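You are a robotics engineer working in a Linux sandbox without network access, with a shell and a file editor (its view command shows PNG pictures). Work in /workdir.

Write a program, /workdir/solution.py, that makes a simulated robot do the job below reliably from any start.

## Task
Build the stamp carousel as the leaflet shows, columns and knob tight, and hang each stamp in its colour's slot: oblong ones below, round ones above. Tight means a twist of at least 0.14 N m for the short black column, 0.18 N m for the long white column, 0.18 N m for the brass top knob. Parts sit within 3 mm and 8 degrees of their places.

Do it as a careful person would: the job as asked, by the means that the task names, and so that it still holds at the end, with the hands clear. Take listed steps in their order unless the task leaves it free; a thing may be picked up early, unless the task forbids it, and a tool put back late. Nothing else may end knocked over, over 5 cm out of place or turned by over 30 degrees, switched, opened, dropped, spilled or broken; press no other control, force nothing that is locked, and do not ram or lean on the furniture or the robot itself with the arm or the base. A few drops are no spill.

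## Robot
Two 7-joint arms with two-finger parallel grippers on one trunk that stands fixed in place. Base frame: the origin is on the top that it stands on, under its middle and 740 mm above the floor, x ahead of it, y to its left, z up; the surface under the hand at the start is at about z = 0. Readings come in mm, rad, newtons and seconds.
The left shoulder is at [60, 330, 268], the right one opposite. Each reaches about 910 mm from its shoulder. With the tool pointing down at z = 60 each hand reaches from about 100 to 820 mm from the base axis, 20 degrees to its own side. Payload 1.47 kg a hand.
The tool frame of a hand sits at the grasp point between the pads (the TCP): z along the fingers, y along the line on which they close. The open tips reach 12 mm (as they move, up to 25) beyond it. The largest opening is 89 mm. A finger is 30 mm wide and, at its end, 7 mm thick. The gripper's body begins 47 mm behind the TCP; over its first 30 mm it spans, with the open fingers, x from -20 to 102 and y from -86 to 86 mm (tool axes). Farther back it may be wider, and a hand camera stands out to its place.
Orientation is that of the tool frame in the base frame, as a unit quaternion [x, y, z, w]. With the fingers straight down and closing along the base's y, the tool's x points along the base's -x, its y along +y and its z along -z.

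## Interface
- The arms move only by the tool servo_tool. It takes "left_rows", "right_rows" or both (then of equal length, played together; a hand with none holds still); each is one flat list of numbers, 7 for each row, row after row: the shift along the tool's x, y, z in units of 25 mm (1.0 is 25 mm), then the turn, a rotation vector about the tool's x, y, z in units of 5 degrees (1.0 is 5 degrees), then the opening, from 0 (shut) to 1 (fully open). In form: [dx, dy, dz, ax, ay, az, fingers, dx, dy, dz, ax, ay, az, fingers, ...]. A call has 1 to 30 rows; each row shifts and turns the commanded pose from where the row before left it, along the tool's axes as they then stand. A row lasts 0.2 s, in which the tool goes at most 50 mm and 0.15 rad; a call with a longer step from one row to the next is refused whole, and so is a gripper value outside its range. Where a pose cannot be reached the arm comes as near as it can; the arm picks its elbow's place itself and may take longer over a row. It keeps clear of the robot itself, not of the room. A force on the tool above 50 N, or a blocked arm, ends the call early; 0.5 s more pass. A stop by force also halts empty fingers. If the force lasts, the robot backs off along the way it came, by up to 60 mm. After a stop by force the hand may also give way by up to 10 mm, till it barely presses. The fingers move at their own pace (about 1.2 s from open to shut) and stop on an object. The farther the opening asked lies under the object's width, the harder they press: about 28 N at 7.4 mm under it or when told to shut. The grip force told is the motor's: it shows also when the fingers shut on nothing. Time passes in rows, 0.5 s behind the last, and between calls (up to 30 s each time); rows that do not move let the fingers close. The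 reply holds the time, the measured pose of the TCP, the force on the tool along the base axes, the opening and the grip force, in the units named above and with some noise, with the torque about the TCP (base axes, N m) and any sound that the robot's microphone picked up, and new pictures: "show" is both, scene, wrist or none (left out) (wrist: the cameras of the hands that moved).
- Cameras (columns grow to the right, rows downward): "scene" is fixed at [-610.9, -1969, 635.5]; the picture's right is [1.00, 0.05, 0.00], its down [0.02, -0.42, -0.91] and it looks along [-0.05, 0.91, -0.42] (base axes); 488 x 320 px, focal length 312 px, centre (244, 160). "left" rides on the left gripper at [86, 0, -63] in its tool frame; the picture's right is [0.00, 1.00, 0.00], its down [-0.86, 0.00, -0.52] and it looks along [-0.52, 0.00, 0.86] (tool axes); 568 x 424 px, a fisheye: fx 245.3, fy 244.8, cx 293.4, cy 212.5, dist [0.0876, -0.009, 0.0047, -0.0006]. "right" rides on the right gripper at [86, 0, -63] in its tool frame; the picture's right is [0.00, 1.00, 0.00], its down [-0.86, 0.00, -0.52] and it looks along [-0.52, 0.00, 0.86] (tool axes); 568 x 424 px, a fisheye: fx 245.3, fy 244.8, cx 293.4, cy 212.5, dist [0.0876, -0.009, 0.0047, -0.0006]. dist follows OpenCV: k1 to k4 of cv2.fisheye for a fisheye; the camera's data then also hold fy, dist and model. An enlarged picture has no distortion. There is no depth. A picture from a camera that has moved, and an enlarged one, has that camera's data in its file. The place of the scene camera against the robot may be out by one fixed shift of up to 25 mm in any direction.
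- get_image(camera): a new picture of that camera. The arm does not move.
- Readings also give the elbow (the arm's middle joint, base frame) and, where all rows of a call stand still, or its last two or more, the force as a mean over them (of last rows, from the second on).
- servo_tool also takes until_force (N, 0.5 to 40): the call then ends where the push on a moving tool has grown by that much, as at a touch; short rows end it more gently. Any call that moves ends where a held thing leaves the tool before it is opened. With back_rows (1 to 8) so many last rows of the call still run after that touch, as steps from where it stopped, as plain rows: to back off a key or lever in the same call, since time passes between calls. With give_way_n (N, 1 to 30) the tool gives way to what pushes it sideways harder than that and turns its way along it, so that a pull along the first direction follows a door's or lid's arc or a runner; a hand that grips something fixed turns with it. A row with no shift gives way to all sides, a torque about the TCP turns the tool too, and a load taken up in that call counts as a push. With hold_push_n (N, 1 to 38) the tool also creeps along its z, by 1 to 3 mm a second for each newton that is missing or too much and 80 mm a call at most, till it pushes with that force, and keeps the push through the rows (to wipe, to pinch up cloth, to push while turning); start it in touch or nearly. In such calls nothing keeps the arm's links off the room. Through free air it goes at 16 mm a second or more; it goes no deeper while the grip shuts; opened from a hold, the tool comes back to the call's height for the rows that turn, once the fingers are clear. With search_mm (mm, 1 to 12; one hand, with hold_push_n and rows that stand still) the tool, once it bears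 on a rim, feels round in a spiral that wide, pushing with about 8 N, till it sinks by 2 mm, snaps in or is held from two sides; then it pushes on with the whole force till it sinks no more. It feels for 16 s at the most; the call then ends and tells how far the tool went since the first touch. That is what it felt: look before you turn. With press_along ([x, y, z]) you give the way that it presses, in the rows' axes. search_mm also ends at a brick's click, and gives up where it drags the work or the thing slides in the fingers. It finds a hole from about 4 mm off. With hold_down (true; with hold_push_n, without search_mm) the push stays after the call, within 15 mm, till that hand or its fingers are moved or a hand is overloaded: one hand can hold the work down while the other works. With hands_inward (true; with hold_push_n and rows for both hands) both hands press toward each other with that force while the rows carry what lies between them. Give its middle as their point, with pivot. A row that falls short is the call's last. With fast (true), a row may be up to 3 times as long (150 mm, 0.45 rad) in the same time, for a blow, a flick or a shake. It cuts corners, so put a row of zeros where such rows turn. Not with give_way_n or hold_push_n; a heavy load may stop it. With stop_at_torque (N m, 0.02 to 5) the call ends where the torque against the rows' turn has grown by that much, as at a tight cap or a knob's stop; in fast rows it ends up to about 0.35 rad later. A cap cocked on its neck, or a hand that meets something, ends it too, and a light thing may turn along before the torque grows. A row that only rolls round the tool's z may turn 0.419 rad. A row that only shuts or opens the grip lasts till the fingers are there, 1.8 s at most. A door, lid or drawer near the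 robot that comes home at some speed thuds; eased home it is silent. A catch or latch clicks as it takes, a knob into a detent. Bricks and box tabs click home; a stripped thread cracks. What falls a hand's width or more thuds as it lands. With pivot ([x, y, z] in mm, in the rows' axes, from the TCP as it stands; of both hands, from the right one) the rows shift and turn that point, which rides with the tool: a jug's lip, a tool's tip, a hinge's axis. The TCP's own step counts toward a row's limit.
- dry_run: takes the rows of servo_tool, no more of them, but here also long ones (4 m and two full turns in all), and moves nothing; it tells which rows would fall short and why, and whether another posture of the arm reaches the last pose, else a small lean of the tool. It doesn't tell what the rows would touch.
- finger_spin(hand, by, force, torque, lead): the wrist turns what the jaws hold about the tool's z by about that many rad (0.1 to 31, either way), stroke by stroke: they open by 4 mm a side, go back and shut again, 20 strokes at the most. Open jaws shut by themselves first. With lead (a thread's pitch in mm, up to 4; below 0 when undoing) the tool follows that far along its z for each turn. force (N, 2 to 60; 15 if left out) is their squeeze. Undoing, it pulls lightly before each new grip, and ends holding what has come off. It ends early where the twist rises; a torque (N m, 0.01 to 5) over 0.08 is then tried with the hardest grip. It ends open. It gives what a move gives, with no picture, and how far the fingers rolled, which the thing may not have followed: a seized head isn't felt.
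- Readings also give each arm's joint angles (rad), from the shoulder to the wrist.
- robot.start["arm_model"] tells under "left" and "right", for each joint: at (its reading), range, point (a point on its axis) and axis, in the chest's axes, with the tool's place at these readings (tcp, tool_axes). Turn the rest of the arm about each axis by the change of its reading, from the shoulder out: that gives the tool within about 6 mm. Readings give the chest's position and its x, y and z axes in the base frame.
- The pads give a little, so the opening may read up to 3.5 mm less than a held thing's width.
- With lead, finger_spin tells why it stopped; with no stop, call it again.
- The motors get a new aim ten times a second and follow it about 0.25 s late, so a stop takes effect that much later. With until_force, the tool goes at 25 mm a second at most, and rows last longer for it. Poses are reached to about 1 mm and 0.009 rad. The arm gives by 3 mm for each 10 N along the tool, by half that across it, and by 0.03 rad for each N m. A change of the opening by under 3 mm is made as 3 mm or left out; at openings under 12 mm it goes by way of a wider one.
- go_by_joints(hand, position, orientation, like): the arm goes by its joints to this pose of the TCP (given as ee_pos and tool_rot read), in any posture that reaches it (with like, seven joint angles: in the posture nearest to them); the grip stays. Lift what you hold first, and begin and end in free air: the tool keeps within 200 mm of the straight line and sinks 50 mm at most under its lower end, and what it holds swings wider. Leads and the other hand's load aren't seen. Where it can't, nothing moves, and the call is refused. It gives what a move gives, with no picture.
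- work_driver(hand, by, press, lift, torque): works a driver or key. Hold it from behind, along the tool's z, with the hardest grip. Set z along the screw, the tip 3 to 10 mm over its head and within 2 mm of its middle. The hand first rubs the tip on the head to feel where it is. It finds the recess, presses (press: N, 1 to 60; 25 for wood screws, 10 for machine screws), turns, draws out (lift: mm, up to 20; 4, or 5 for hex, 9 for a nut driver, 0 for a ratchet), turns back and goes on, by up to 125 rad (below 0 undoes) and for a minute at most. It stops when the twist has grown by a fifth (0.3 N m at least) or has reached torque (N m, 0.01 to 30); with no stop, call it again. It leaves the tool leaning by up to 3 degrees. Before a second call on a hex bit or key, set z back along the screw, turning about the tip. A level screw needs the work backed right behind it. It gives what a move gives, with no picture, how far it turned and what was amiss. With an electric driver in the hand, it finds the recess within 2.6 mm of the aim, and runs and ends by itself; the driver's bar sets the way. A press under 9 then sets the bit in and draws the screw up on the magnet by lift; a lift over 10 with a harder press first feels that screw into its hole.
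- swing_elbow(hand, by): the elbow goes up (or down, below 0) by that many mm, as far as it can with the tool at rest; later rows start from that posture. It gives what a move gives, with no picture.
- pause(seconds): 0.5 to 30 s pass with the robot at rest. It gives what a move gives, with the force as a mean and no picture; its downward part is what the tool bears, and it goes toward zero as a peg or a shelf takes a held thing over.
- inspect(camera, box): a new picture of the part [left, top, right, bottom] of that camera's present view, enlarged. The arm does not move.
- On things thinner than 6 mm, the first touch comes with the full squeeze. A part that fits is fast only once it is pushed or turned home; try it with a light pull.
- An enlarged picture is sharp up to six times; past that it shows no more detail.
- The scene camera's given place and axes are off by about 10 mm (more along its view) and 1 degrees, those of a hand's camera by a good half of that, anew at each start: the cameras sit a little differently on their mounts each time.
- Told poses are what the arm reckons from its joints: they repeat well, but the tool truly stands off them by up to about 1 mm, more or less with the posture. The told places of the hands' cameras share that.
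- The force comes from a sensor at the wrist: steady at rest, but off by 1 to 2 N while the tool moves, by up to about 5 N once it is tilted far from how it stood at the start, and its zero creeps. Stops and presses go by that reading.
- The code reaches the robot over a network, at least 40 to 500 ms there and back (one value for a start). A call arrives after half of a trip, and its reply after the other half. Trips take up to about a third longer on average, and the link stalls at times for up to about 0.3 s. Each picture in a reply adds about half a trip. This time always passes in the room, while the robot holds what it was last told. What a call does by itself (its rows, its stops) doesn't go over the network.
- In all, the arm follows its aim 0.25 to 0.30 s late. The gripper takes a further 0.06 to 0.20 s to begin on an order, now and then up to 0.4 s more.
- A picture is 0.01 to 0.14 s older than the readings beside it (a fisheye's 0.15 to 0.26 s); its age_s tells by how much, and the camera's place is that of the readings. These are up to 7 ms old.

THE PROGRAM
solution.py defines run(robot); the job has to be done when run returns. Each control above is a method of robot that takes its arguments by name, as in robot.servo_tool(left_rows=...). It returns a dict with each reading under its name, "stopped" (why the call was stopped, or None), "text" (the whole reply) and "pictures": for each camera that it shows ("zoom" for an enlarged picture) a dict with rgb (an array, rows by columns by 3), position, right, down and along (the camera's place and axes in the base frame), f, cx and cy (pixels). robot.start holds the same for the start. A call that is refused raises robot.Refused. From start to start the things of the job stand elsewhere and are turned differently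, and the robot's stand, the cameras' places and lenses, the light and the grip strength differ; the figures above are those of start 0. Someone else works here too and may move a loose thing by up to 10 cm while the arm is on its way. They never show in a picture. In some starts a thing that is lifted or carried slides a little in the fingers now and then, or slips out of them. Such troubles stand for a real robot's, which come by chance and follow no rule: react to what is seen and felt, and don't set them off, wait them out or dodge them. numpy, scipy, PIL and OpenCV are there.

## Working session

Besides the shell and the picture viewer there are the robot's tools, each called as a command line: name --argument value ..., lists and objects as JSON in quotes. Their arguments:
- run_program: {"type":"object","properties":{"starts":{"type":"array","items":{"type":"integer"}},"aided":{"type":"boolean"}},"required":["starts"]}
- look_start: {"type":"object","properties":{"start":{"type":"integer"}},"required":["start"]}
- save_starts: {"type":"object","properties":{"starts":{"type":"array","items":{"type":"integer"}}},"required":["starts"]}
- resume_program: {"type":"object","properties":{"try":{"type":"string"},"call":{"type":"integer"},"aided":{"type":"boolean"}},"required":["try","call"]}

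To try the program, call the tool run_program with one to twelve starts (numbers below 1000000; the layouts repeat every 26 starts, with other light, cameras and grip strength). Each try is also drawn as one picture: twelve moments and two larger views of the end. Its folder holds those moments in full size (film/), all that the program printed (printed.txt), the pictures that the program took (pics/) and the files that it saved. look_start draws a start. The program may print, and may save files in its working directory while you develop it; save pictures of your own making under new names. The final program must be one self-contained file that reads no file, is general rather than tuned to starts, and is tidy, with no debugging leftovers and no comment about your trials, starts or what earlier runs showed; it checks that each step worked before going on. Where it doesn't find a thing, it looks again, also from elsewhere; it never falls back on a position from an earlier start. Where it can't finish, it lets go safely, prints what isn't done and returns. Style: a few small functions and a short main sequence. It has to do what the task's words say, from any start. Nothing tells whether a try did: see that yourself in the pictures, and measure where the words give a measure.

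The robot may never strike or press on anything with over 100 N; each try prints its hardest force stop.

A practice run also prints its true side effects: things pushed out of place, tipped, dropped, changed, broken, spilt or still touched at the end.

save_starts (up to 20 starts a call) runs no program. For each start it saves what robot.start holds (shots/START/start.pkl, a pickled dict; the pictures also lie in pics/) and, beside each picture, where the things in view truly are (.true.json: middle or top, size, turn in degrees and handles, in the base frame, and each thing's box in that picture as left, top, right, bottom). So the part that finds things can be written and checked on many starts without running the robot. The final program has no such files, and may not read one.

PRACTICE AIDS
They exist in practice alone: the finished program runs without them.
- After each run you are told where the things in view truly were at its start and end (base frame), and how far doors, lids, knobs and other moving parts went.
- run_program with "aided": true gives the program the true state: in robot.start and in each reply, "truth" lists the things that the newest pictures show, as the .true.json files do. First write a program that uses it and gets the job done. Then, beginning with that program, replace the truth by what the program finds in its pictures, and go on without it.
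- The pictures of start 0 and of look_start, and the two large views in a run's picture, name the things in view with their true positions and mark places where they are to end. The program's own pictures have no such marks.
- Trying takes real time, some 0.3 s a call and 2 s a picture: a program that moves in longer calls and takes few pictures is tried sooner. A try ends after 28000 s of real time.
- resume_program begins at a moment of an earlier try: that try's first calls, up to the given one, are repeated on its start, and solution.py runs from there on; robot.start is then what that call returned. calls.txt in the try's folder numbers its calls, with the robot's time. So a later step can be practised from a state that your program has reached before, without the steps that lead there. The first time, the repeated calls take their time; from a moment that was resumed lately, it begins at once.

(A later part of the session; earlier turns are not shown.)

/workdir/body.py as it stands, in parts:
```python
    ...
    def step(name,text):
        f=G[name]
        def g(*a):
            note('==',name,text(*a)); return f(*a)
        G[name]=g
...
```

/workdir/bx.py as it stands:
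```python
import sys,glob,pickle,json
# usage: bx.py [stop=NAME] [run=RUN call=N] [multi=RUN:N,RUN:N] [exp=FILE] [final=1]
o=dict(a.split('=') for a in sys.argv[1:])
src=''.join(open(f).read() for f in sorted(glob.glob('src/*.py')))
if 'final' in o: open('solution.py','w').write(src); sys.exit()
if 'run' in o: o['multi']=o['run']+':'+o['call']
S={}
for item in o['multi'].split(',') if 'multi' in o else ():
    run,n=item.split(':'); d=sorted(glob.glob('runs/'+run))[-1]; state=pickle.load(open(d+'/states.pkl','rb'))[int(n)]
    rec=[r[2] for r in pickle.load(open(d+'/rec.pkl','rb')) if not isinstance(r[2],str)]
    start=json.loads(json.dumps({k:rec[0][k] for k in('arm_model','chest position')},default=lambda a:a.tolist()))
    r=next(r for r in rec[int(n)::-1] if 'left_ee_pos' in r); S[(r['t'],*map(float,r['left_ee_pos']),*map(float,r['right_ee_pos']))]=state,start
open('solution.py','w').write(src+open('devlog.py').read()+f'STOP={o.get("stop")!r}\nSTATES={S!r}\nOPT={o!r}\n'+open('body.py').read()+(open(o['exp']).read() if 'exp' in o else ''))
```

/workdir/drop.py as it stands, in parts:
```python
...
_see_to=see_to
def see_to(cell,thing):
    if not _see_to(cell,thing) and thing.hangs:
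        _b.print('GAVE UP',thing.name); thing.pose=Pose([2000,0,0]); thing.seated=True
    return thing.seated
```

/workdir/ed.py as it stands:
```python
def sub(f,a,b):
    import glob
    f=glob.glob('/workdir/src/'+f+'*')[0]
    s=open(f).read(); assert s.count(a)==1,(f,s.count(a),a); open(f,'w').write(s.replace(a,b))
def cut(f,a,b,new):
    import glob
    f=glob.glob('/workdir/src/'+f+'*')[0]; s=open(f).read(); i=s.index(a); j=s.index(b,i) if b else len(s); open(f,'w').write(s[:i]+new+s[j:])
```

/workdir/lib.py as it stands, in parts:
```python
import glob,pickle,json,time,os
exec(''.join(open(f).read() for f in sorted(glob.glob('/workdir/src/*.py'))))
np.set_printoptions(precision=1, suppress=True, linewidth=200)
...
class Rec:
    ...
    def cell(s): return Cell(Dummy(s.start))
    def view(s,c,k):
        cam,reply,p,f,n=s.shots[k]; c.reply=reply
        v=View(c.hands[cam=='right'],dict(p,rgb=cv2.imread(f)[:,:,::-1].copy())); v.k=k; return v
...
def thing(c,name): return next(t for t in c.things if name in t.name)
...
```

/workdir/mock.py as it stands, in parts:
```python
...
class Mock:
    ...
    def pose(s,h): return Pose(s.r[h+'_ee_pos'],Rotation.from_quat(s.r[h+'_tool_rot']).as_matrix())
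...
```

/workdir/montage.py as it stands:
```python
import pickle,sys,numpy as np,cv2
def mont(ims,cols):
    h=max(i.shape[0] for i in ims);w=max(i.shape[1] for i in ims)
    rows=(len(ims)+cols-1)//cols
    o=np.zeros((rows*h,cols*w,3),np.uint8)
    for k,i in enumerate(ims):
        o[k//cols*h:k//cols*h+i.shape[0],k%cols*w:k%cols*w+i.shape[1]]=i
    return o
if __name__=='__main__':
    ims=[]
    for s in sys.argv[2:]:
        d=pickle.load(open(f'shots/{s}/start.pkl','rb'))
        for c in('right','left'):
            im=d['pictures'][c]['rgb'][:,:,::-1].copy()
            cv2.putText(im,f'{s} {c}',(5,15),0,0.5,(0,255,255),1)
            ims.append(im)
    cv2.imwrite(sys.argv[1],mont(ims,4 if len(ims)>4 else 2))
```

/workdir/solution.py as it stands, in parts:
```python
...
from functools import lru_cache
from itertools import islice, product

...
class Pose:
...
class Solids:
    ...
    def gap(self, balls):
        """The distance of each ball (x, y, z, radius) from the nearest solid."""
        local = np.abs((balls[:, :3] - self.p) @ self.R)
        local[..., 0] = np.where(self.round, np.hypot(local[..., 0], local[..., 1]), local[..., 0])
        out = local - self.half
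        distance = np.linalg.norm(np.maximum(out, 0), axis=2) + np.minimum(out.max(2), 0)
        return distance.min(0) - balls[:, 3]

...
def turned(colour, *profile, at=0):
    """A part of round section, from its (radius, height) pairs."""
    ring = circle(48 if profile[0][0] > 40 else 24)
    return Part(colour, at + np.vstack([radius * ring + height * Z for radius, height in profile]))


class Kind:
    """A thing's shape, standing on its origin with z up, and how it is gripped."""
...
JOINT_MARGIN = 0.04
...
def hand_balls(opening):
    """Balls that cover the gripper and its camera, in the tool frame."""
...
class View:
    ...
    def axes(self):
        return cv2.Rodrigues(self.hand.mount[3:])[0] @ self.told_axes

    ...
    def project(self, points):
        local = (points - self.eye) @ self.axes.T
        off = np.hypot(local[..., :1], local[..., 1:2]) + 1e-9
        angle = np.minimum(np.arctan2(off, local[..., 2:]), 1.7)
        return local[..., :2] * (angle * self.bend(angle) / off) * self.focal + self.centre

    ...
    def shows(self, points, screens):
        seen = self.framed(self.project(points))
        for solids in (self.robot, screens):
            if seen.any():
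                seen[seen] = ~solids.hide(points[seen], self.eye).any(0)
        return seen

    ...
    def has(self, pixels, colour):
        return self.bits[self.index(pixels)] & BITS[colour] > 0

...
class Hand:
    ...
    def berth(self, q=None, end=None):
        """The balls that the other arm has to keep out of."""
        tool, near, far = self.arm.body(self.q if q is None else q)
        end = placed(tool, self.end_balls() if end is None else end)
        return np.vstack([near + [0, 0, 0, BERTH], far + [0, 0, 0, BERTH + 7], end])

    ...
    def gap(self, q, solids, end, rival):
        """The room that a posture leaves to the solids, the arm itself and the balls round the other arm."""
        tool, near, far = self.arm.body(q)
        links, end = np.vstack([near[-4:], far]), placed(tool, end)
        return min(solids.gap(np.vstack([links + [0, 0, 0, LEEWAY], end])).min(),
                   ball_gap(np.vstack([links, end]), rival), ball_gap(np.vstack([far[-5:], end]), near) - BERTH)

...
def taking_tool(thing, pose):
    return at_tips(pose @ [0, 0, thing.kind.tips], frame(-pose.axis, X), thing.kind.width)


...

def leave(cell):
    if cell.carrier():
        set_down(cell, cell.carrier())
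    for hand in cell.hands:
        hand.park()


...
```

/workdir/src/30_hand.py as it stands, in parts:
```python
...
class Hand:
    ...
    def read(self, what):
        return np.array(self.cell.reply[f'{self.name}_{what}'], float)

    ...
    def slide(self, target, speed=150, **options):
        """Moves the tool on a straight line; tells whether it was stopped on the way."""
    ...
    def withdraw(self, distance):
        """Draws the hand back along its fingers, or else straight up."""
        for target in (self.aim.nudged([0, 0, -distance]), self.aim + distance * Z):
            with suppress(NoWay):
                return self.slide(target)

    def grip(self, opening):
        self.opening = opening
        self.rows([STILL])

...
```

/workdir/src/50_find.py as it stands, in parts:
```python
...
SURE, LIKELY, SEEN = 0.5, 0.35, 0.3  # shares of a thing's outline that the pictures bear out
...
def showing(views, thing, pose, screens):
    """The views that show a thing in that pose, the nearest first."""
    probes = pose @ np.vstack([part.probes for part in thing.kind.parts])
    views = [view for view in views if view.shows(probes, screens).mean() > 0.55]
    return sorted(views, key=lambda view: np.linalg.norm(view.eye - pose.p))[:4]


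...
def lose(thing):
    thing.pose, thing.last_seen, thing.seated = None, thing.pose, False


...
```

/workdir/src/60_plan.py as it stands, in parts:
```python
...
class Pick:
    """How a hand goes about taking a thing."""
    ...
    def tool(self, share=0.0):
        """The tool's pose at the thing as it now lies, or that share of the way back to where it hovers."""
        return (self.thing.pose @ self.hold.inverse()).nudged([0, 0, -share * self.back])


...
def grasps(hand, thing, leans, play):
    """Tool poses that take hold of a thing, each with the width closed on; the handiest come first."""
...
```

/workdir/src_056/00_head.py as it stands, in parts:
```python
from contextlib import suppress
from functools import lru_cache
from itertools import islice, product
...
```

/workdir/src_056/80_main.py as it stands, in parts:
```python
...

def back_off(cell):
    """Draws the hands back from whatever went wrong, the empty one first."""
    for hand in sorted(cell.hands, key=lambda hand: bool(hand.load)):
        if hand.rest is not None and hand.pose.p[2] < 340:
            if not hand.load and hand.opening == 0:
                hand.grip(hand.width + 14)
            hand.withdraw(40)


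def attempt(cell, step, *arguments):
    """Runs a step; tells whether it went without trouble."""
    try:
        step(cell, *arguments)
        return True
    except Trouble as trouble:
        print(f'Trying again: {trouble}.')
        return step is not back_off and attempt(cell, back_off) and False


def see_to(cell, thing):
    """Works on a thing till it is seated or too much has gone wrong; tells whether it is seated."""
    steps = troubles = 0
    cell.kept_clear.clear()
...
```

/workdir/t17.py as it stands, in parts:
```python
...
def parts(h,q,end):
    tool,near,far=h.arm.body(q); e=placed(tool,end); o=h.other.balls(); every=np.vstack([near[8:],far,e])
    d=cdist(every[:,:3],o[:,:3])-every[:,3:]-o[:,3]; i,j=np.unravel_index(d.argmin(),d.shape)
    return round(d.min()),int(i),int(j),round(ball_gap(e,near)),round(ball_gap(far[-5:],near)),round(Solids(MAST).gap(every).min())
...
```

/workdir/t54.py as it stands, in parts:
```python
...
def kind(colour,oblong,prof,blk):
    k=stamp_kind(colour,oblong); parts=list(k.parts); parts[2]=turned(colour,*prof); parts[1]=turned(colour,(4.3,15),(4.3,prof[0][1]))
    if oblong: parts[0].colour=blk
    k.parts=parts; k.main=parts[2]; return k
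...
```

```bash
cd /workdir; grep -v "fit settle" runs/062_start273/log.txt | grep -v "get_image" | cut -c1-230 | awk '/^# search/ {print substr($0,1,140); next} {print}' | sed -n '/== take/,$p' | head -42; grep "^# search" runs/062_start273/log.txt | cut -c1-140; cat t21.py
```

```text
# == take yellow oblong stamp right at [ 418.5 -238.3   -0. ] open 40 hold axis [0.0, 0.0, -1.0] d -0
45 978.1 servo_tool R {n: 1,d: [0.0,0.0,0.0],o: 40} p[385.7,-164.2,145.6] F[0.1,0.6,0.0] T[-0.13,0.01,0.0] w39.6
46 981.7 go_by_joints R {position: [419.8,-239.4,110.0]} p[419.9,-239.8,110.0] F[0.0,0.7,0.4] T[-0.13,-0.01,-0.01] w39.6 dq0.09 j[0.33,-0.13,-0.09,2.56,-0.01,0.71,-0.19]
# fit check_target yellow oblong stamp q0.89 d[ 1.9 -0.1 -0. ] w[0.  0.  0.3] at[ 420.3 -238.4   -0. ]
49 983.8 servo_tool R {n: 1,d: [1.7,0.9,-0.0],o: 40} p[421.6,-240.0,110.3] F[0.0,0.7,0.2] T[-0.14,0.01,-0.01] w39.6
50 986.0 servo_tool R {until_force: 3,n: 2,d: [0.0,0.0,41.0],o: 40} p[421.9,-240.0,69.1] F[0.2,0.7,0.0] T[-0.13,0.03,-0.01] w39.6
# fit check_target yellow oblong stamp q0.75 d[0.7 0.4 0. ] w[0.  0.  0.7] at[ 421. -238.   -0.]
53 988.6 servo_tool R {n: 1,d: [0.0,0.0,0.0],o: 0} p[421.9,-240.0,69.1] F[0.1,0.8,0.2] T[-0.13,0.04,-0.01] w22.1
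54 990.0 servo_tool R {n: 4,d: [0.0,0.0,-85.0],o: 0} p[421.1,-239.8,153.8] F[0.0,0.6,-0.1] T[-0.12,-0.02,-0.01] w22.1
# STATE 54
# == set_down yellow oblong stamp right
55 994.3 go_by_joints R {position: [417.7,111.1,154.1]} p[417.6,111.9,154.3] F[-0.1,0.9,-0.2] T[-0.16,-0.03,0.0] w22.1 dq0.03 j[0.86,0.39,0.03,1.74,-0.01,1.01,0.01]
# fit check_hold yellow oblong stamp q0.75 d[ 0.  -0.2  0. ] w[ 0.   0.  -0.4] at[417.  112.5  85.4]
58 998.9 servo_tool R {until_force: 3,n: 3,d: [-0.1,0.0,63.0],o: 0} p[418.0,110.6,91.0] F[0.1,0.7,0.2] T[-0.15,0.0,-0.01] w22.1
59 1002.1 servo_tool R {until_force: 3,n: 15,d: [-0.0,0.0,28.0],o: 0} p[418.3,111.0,69.1] F[0.4,0.7,0.6] T[-0.12,0.04,-0.01] w22.1 stopped in row 14 (right hand): TOUCH; 
60 1003.3 servo_tool R {n: 1,d: [0.0,0.0,0.0],o: 36} p[418.3,111.0,69.1] F[0.2,0.6,0.2] T[-0.13,0.03,-0.01] w36.8
61 1004.5 servo_tool R {n: 3,d: [0.0,-0.0,-85.0],o: 36} p[417.8,110.1,154.0] F[0.0,0.6,-0.1] T[-0.12,-0.01,-0.01] w36.8
# STATE 61
# == take orange oblong stamp right at [ 384.2 -160.2   16.9] open 53 hold axis [0.99, 0.0, 0.16] d 30
62 1006.8 servo_tool R {n: 1,d: [0.0,0.0,0.0],o: 53} p[417.8,111.0,154.0] F[0.2,0.7,0.0] T[-0.13,0.02,-0.01] w52.8
63 1009.2 go_by_joints R {position: [444.2,-49.7,279.4]} p[444.2,-50.0,279.3] F[1.0,1.2,-0.3] T[-0.21,0.15,0.03] w52.8 dq0.05 j[0.49,0.14,0.07,1.7,0.14,1.48,-1.24]
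64 1011.7 go_by_joints R {position: [411.7,-175.7,97.5]} p[411.7,-176.0,97.4] F[2.2,2.1,-0.1] T[-0.31,0.29,0.2] w52.8 dq0.03 j[0.22,0.18,0.02,2.22,0.35,1.13,-2.61]
# fit check_target orange oblong stamp q0.25 d[-3.8 -2.7  0. ] w[-0.   0.  10.3] at[ 384.  -154.7   16.9]
67 1013.7 servo_tool R {n: 1,d: [0.0,0.0,0.0],o: 53} p[411.9,-175.8,97.6] F[2.1,2.0,-0.1] T[-0.31,0.28,0.19] w52.8
68 1017.4 servo_tool R {until_force: 3,n: 3,d: [-0.0,-0.0,76.7],o: 53} p[384.6,-161.1,36.5] F[1.9,1.9,0.7] T[-0.24,0.27,0.21] w52.8 stopped in row 3 (right hand): TOUCH; 
# !! Trying again: the fingers touched something on their way to the orange oblong stamp.
# == back_off 
69 1018.5 servo_tool R {n: 2,d: [0.0,-0.0,-40.0],o: 53} p[400.5,-169.7,72.1] F[2.1,2.0,-0.6] T[-0.28,0.31,0.18] w52.8
# STATE 69
# == take orange oblong stamp right at [ 384.2 -160.2   16.9] open 53 hold axis [0.99, 0.0, 0.16] d 30
70 1020.4 servo_tool R {n: 1,d: [0.0,0.0,0.0],o: 53} p[400.3,-169.5,71.8] F[2.0,1.9,-0.6] T[-0.27,0.29,0.18] w52.8
71 1021.9 go_by_joints R {position: [547.2,-205.7,311.7]} p[548.2,-206.8,313.8] F[1.0,0.9,0.1] T[-0.17,0.13,0.01] w52.8 dq0.33 j[0.15,-0.04,-0.0,1.9,0.27,1.15,-2.49]
72 1023.1 go_by_joints R {position: [411.7,-175.7,97.5]} p[411.4,-176.0,97.5] F[2.3,2.0,-0.3] T[-0.28,0.32,0.2] w52.8 dq0.06 j[0.19,0.17,0.06,2.23,0.34,1.12,-2.6]
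# fit check_target orange oblong stamp q0.26 d[-4.5 -4.1  0. ] w[0.  0.  9.7] at[ 383.1 -156.6   16.9]
75 1025.1 servo_tool R {n: 1,d: [0.0,0.0,0.0],o: 53} p[411.5,-176.0,97.9] F[2.2,2.0,-0.4] T[-0.29,0.3,0.19] w52.8
76 1028.8 servo_tool R {until_force: 3,n: 3,d: [-0.0,-0.0,76.7],o: 53} p[384.2,-160.8,36.7] F[1.7,1.4,1.0] T[-0.22,0.26,0.19] w52.8 stopped in row 3 (right hand): TOUCH; 
# !! Trying again: the fingers touched something on their way to the orange oblong stamp.
# == back_off 
77 1029.8 servo_tool R {n: 2,d: [-0.0,0.0,-40.0],o: 53} p[400.6,-169.9,72.6] F[2.0,2.1,-0.5] T[-0.31,0.29,0.19] w52.8
# STATE 77
# == take orange oblong stamp right at [ 384.2 -160.2   16.9] open 53 hold axis [0.99, 0.0, 0.16] d 30
78 1031.7 servo_tool R {n: 1,d: [0.0,0.0,0.0],o: 53} p[400.5,-169.6,72.3] F[2.0,2.1,-0.5] T[-0.3,0.29,0.19] w52.8
# search orange oblong stamp LOST 0.21 0.15 0.14 0.12 0.11 0.11 0.11 0.10 0.10 0.09 0.09 0.07 0.07 0.06 0.06 0.06 0.06 0.06 0.05 0.05 0.05 0
# search orange oblong stamp LOST 0.44 0.38 0.35 0.32 0.29 0.18 0.16 0.16 0.15 0.13 0.12 0.12 0.09 0.09 0.09 0.08 0.08 0.07 0.07 0.06 0.06 0
# search orange oblong stamp [ 384.2 -160.2   16.9] ax[-0.8  0.5  0.3] yaw -91 lab 9.5 0.38* 0.38 0.34 0.31 0.30 0.27 0.17 0.16 0.16 0.16 0.
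# t21.py RUN call[:caller] ... : overlay of the fits made right after these calls;  env H (half size), C (columns)
from lib import *
import sys
ims=[]; H=int(os.environ.get('H',70)); C=int(os.environ.get('C',4)); S=max(1,round(1500/C/2/H))
want=[a.split(':') for a in sys.argv[2:]]
for n,caller,t,a,b,q,view,c in fits(sys.argv[1]):
    if any(w[0] in(str(n),'') and all(x in caller+t.name for x in w[1:]) for w in want):
        v=view()
        im=crop(v,[(t,b)] if not os.environ.get('N') else [],b@[0,0,t.kind.height/2],H,S).copy(); cv2.putText(im,f'{n} {caller[-8:]} {q:.2f}',(5,20),0,.6,(0,255,0),2); ims.append(im)
while len(ims)%C: ims.append(ims[0]*0)
cv2.imwrite('v/a.png',np.vstack([np.hstack(ims[k:k+C]) for k in range(0,len(ims),C)]))
```

```bash
cd /workdir; H=100 C=2 python3 t21.py 062_start273 66 74; cp v/a.png v/b.png; N=1 H=100 C=2 python3 t21.py 062_start273 66 74; python3 -c "
import cv2,numpy as np
a=cv2.imread('v/a.png');b=cv2.imread('v/b.png');h=a.shape[1]//2
cv2.imwrite('v/a.png',np.hstack([a[:,:h],b[:,:h]]))"; ls runs/062_start273/film
```

```text
00_0s.png
01_23s.png
02_63s.png
03_109s.png
04_142s.png
05_178s.png
06_343s.png
07_434s.png
08_600s.png
09_739s.png
10_1036s.png
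11_1181s.png
```

View /workdir/v/a.png

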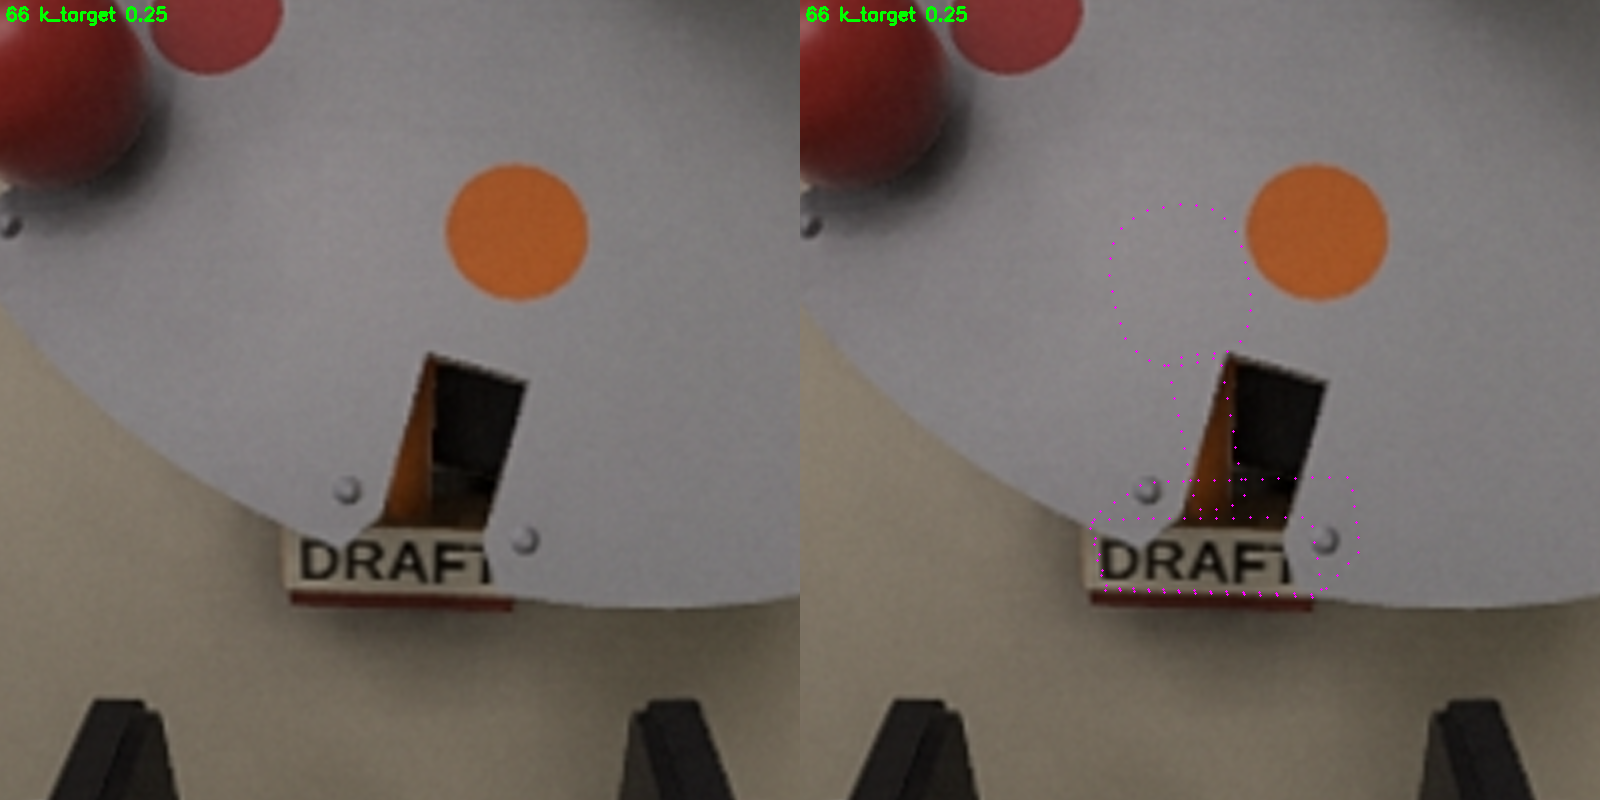

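```bash
cd /workdir; grep "check_target" runs/06[01]_start279/log.txt runs/059*/log.txt | cut -c1-170; cat > e.py <<'E'
from ed import sub
sub('15',"""        self.label = 0.0  # how""","""        self.play = 0  # the extra room that the fingers leave it, after having bumped into something
        self.label = 0.0  # how""")
sub('60',"""        for tool, width in grasps(hand, thing, leans, play):
            pick = Pick(hand, thing, tool, width, play)
""","""        for tool, width in grasps(hand, thing, leans, play + thing.play):
            pick = Pick(hand, thing, tool, width, play + thing.play)
""")
sub('70',"""    if pick.hand.slide(pick.tool(), until_force=3):
        raise""","""    if pick.hand.slide(pick.tool(), until_force=3):
        pick.thing.play += 4
        if pick.thing.play > 8:
            lose(pick.thing)
        raise""")
sub('50',"""    thing.pose, thing.last_seen, thing.seated = None, thing.pose, False
""","""    thing.pose, thing.last_seen, thing.seated, thing.play = None, thing.pose, False, 0
""")
sub('30',"""        thing.pose, thing.last_seen, self.misfits = None, pose, 0
""","""        thing.pose, thing.last_seen, thing.play, self.misfits = None, pose, 0, 0
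""")
sub('50',"""    if quality < SEEN and not showing([view], thing, before, screens):
        return
""","""    if quality < SEEN and not showing([view], thing, before, screens):
        thing.pose = pose if quality > 0.2 else before
        return
""")
E
PYTHONPATH=. python3 e.py; python3 bx.py multi=054_start273:388 count=1
```

```text
runs/060_start279/log.txt:# fit check_target yellow round stamp q0.84 d[ 0.3 -0.6  0. ] w[0. 0. 0.] at[323.9 156.    0. ]
runs/060_start279/log.txt:# fit check_target yellow round stamp q0.43 d[-0.4  0.8  0. ] w[0. 0. 0.] at[323.6 156.9   0. ]
runs/060_start279/log.txt:# fit check_target yellow round stamp q0.93 d[2.9 0.7 0. ] w[-0.  0.  0.] at[ 395.1 -186.4    0. ]
runs/060_start279/log.txt:# fit check_target yellow round stamp q0.76 d[-0.1  0.1  0. ] w[-0.  0.  0.] at[ 395.  -186.3    0. ]
runs/061_start279/log.txt:# fit check_target black round stamp q0.64 d[-0.1 -0.2  0. ] w[0. 0. 0.] at[242.9  28.7  89.5]
runs/061_start279/log.txt:# fit check_target black round stamp q0.00 d[0. 0. 0.] w[0. 0. 0.] at[242.9  28.7  89.5]
runs/059_start279/log.txt:# fit check_target red round stamp q0.91 d[0.  2.6 0. ] w[0. 0. 0.] at[313.8 -28.8   0. ]
runs/059_start279/log.txt:# fit check_target red round stamp q0.90 d[-0.1 -1.3  0. ] w[0. 0. 0.] at[313.7 -30.1   0. ]
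runs/059_start279/log.txt:# fit check_target red round stamp q0.91 d[ 1.  -0.4  0. ] w[-0. -0. -0.] at[ 368.2 -187.5    0. ]
runs/059_start279/log.txt:# fit check_target red round stamp q0.88 d[ 0.7 -0.1  0. ] w[-0. -0. -0.] at[ 368.9 -187.6    0. ]
```

resume_program --try "054_start273" --call 388

```text
start 273: the program ran to its end; ended at 1103 s after 130 calls; force stops 0; side effects: none; picture: runs/064_start273/film.png
truly, at the start (base frame, mm): large slotted disc middle [230.0, 209.0, 8.0], turned 176.0 degrees; red oblong stamp middle [167.0, -450.0, 33.0], turned 122.0 degrees; orange oblong stamp middle [453.0, 2.0, 33.0], turned 131.0 degrees; yellow oblong stamp middle [421.0, -240.0, 33.0], turned 116.0 degrees; green oblong stamp middle [232.0, -610.0, 33.0], turned -147.0 degrees; teal oblong stamp middle [272.0, -398.0, 33.0], turned -103.0 degrees; blue oblong stamp middle [454.0, -386.0, 33.0], turned 35.0 degrees; purple oblong stamp middle [224.0, -205.0, 33.0], turned -109.0 degrees; black oblong stamp middle [556.0, -439.0, 33.0], turned 81.0 degrees; small slotted disc middle [585.0, 270.0, 8.0], turned -15.0 degrees; red round stamp middle [488.0, -187.0, 33.0], turned 170.0 degrees; white round stamp middle [328.0, -366.0, 33.0], turned -43.0 degrees; green round stamp middle [100.0, -487.0, 33.0], turned -136.0 degrees; yellow round stamp middle [454.0, -298.0, 33.0], turned -90.0 degrees; blue round stamp middle [245.0, -480.0, 33.0], turned -159.0 degrees; black round stamp middle [248.0, -279.0, 33.0], turned 112.0 degrees
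truly, at the end (base frame, mm): large slotted disc middle [315.0, -91.0, 94.0], turned -90.0 degrees; red oblong stamp middle [315.0, -165.0, 79.0], turned 1.0 degrees; orange oblong stamp middle [368.0, -143.0, 79.0], turned 45.0 degrees; yellow oblong stamp middle [442.0, 86.0, 33.0], turned 130.0 degrees; green oblong stamp middle [232.0, -610.0, 33.0], turned -147.0 degrees; teal oblong stamp middle [272.0, -398.0, 33.0], turned -103.0 degrees; blue oblong stamp middle [454.0, -386.0, 33.0], turned 35.0 degrees; purple oblong stamp middle [224.0, -205.0, 33.0], turned -109.0 degrees; black oblong stamp middle [556.0, -439.0, 33.0], turned 81.0 degrees; small slotted disc middle [585.0, 270.0, 8.0], turned -15.0 degrees; red round stamp middle [488.0, -187.0, 33.0], turned 170.0 degrees; white round stamp middle [328.0, -366.0, 33.0], turned -43.0 degrees; green round stamp middle [100.0, -487.0, 33.0], turned -136.0 degrees; yellow round stamp middle [454.0, -298.0, 33.0], turned -90.0 degrees; blue round stamp middle [245.0, -480.0, 33.0], turned -159.0 degrees; black round stamp middle [248.0, -279.0, 33.0], turned 112.0 degrees
STOP after orange oblong stamp True
```

```bash
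cd /workdir; cat > e.py <<'E'
from ed import sub,cut
import glob
sub('00',"from contextlib import suppress\n",'''"""Builds the stamp carousel and hangs its stamps.

The hands' cameras find the things by their colours and outlines. The things are then fitted one by one, in the
leaflet's order. Each step is planned from what is known at that moment and checked by sight or by touch; a step that
does not work out raises Trouble and is planned anew.
"""
from contextlib import suppress
''')
cut('80','def back_off(cell):','def see_to(','''def back_off(cell):
    """Draws the hands back from whatever went wrong, the empty one first."""
    for hand in sorted(cell.hands, key=lambda hand: bool(hand.load)):
        if hand.rest is not None and hand.pose.p[2] < 340:
            with suppress(Trouble):
                if not hand.load and hand.opening == 0:
                    hand.grip(hand.width + 14)
                hand.withdraw(40)


def attempt(cell, step, *arguments):
    """Runs a step; tells whether it went without trouble."""
    try:
        step(cell, *arguments)
    except Trouble as trouble:
        print(f'Trying again: {trouble}.')
        back_off(cell)
        return False
    return True


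''')
for f in glob.glob('src/*.py'):
    s=open(f).read(); t=s.replace('notches','details')
    if s!=t: open(f,'w').write(t)
E
cat ed.py; PYTHONPATH=. python3 e.py; sed -i 's/notches/details/g' lib.py mock.py t*.py; sed -n 25,60p src/80*; awk 'length>120 {print FILENAME":"FNR": "length; print}' src/*.py
```

```text
def sub(f,a,b):
    import glob
    f=glob.glob('/workdir/src/'+f+'*')[0]
    s=open(f).read(); assert s.count(a)==1,(f,s.count(a),a); open(f,'w').write(s.replace(a,b))
def cut(f,a,b,new):
    import glob
    f=glob.glob('/workdir/src/'+f+'*')[0]; s=open(f).read(); i=s.index(a); j=s.index(b,i) if b else len(s); open(f,'w').write(s[:i]+new+s[j:])
    """Draws the hands back from whatever went wrong, the empty one first."""
    for hand in sorted(cell.hands, key=lambda hand: bool(hand.load)):
        if hand.rest is not None and hand.pose.p[2] < 340:
            with suppress(Trouble):
                if not hand.load and hand.opening == 0:
                    hand.grip(hand.width + 14)
                hand.withdraw(40)


def attempt(cell, step, *arguments):
    """Runs a step; tells whether it went without trouble."""
    try:
        step(cell, *arguments)
    except Trouble as trouble:
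        print(f'Trying again: {trouble}.')
        back_off(cell)
        return False
    return True


def see_to(cell, thing):
    """Works on a thing till it is seated or too much has gone wrong; tells whether it is seated."""
    steps = troubles = 0
    cell.kept_clear.clear()
    for hand in cell.hands:
        hand.barred.clear()
    while not thing.seated and steps < 40 and troubles < 15:
        steps, troubles = steps + 1, troubles + (not attempt(cell, advance, thing))
    return thing.seated


def build(cell):
    """Seats the things in their order, till all are there at a last look or one cannot be seated."""
    for _ in range(3):
        if not all(see_to(cell, thing) for thing in cell.things):
            return
src/15_things.py:101: 129
KNOB = Kind([turned('yellow', (12, 0), (12, 10)), turned('yellow', (12, 10), (15.6, 11.3), (15.6, 25), (11.2, 29.8))], 1, 11, 32,
src/20_arm.py:44: 121
        return q is not None and (np.abs(q - self.limits.mean(1)) < np.ptp(self.limits, axis=1) / 2 - JOINT_MARGIN).all()
src/20_arm.py:92: 122
        foot, bend, out = shoulder * [1, 1, 0], wrist - 228 * along, -self.axes[0, 2] * axes  # the arms are mirror images
src/25_vision.py:172: 125
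    hidden = thing.kind.labels and all(view.shows(pose @ thing.kind.parts[0].probes, screens).mean() < 0.3 for view in views)
src/30_hand.py:79: 124
        return gripper + [(Pose(ball[:3]), (ball[3], ball[3])) for ball in balls if 12 < ball[3] > ball[2] - tool.p[2] - 60]
src/30_hand.py:145: 121
            return all(self.gap(way[k], solids, end, rival) >= need[k] for k in sorted(steps[1:-1], key=lambda k: k % 5))
src/50_find.py:196: 121
    hits = np.array([view.has(view.project(points), 'wood' if 'wood' in part.colour else part.colour) for view in views])
src/50_find.py:405: 121
    """Corrects the hold; that of a small thing only sideways and round its axis, unless it has plainly slid or swung."""
src/60_plan.py:77: 122
    """For a thing close under the carousel, which is only to be put elsewhere: by its foot, by its head or end to end."""
src/60_plan.py:230: 121
            tool, rival = taking_tool(giver.load, offer @ giver.hold), giver.berth(first, hand_balls(26)) - [0, 0, 0, 23]
```

```bash
cd /workdir; cat > e.py <<'E'
from ed import sub,cut
sub('00','import islice, product','import groupby, islice, product')
sub('15',"""KNOB = Kind([turned('yellow', (12, 0), (12, 10)), turned('yellow', (12, 10), (15.6, 11.3), (15.6, 25), (11.2, 29.8))], 1, 11, 32,
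            sides""","""KNOB = Kind([turned('yellow', (12, 0), (12, 10)), turned('yellow', (12, 10), (15.6, 11.3), (15.6, 25), (11.2, 29.8))],
            1, 11, 32, sides""")
sub('20',"""        return q is not None and (np.abs(q - self.limits.mean(1)) < np.ptp(self.limits, axis=1) / 2 - JOINT_MARGIN).all()
""","""        return q is not None and np.minimum(q - self.limits[:, 0], self.limits[:, 1] - q).min() > JOINT_MARGIN
""")
sub('20',"""        foot, bend, out = shoulder * [1, 1, 0], wrist - 228 * along, -self.axes[0, 2] * axes  # the arms are mirror images
""","""        foot, bend = shoulder * [1, 1, 0], wrist - 228 * along
        out = -self.axes[0, 2] * axes  # the arms are mirror images
""")
sub('25',"""    hidden = thing.kind.labels and all(view.shows(pose @ thing.kind.parts[0].probes, screens).mean() < 0.3 for view in views)
""","""    foot = pose @ thing.kind.parts[0].probes
    hidden = thing.kind.labels and all(view.shows(foot, screens).mean() < 0.3 for view in views)
""")
sub('30',"""        return gripper + [(Pose(ball[:3]), (ball[3], ball[3])) for ball in balls if 12 < ball[3] > ball[2] - tool.p[2] - 60]
""","""        return gripper + [(Pose([x, y, z]), (r, r)) for x, y, z, r in balls if r > 12 and z - r < tool.p[2] + 60]
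""")
sub('30',"""            return all(self.gap(way[k], solids, end, rival) >= need[k] for k in sorted(steps[1:-1], key=lambda k: k % 5))
""","""            coarse_first = sorted(steps[1:-1], key=lambda k: k % 5)
            return all(self.gap(way[k], solids, end, rival) >= need[k] for k in coarse_first)
""")
sub('50',"""    hits = np.array([view.has(view.project(points), 'wood' if 'wood' in part.colour else part.colour) for view in views])
""","""    colour = 'wood' if 'wood' in part.colour else part.colour
    hits = np.array([view.has(view.project(points), colour) for view in views])
""")
sub('50',"that of a small thing only sideways and round its axis, unless it has plainly slid or swung.","that of a small thing only sideways and round its axis, unless it has plainly shifted.")
sub('60',"For a thing close under the carousel, which is only to be put elsewhere: by its foot, by its head or end to end.","For a thing under the carousel that is only to be put elsewhere: by its foot, by its head or end to end.")
sub('60',"""            tool, rival = taking_tool(giver.load, offer @ giver.hold), giver.berth(first, hand_balls(26)) - [0, 0, 0, 23]
""","""            tool = taking_tool(giver.load, offer @ giver.hold)
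            rival = giver.berth(first, hand_balls(26)) - [0, 0, 0, 23]
""")
cut('80','def build(cell):','def leave(','''def follow_leaflet(cell):
    """Goes through the leaflet's steps as far as it can; what fails within a step is taken up again at its end."""
    for _, things in groupby(cell.things, key=lambda thing: thing.hangs or thing.name):
        failed = [thing for thing in things if not see_to(cell, thing)]
        if not all(see_to(cell, thing) for thing in failed):
            return False
    return True


def build(cell):
    """Works till a last look finds everything in its place, or something cannot be seated."""
    for _ in range(3):
        if not follow_leaflet(cell) or attempt(cell, check_all) and all(thing.seated for thing in cell.things):
            return


''')
E
PYTHONPATH=. python3 e.py; awk 'length>120 {print FILENAME":"FNR": "length; print}' src/*.py; python3 bx.py final=1; python3 -m pyflakes solution.py 2>&1 | head; python3 bx.py; rm -rf src_064; cp -r src src_064
```

```text
python3.13: No module named pyflakes
```

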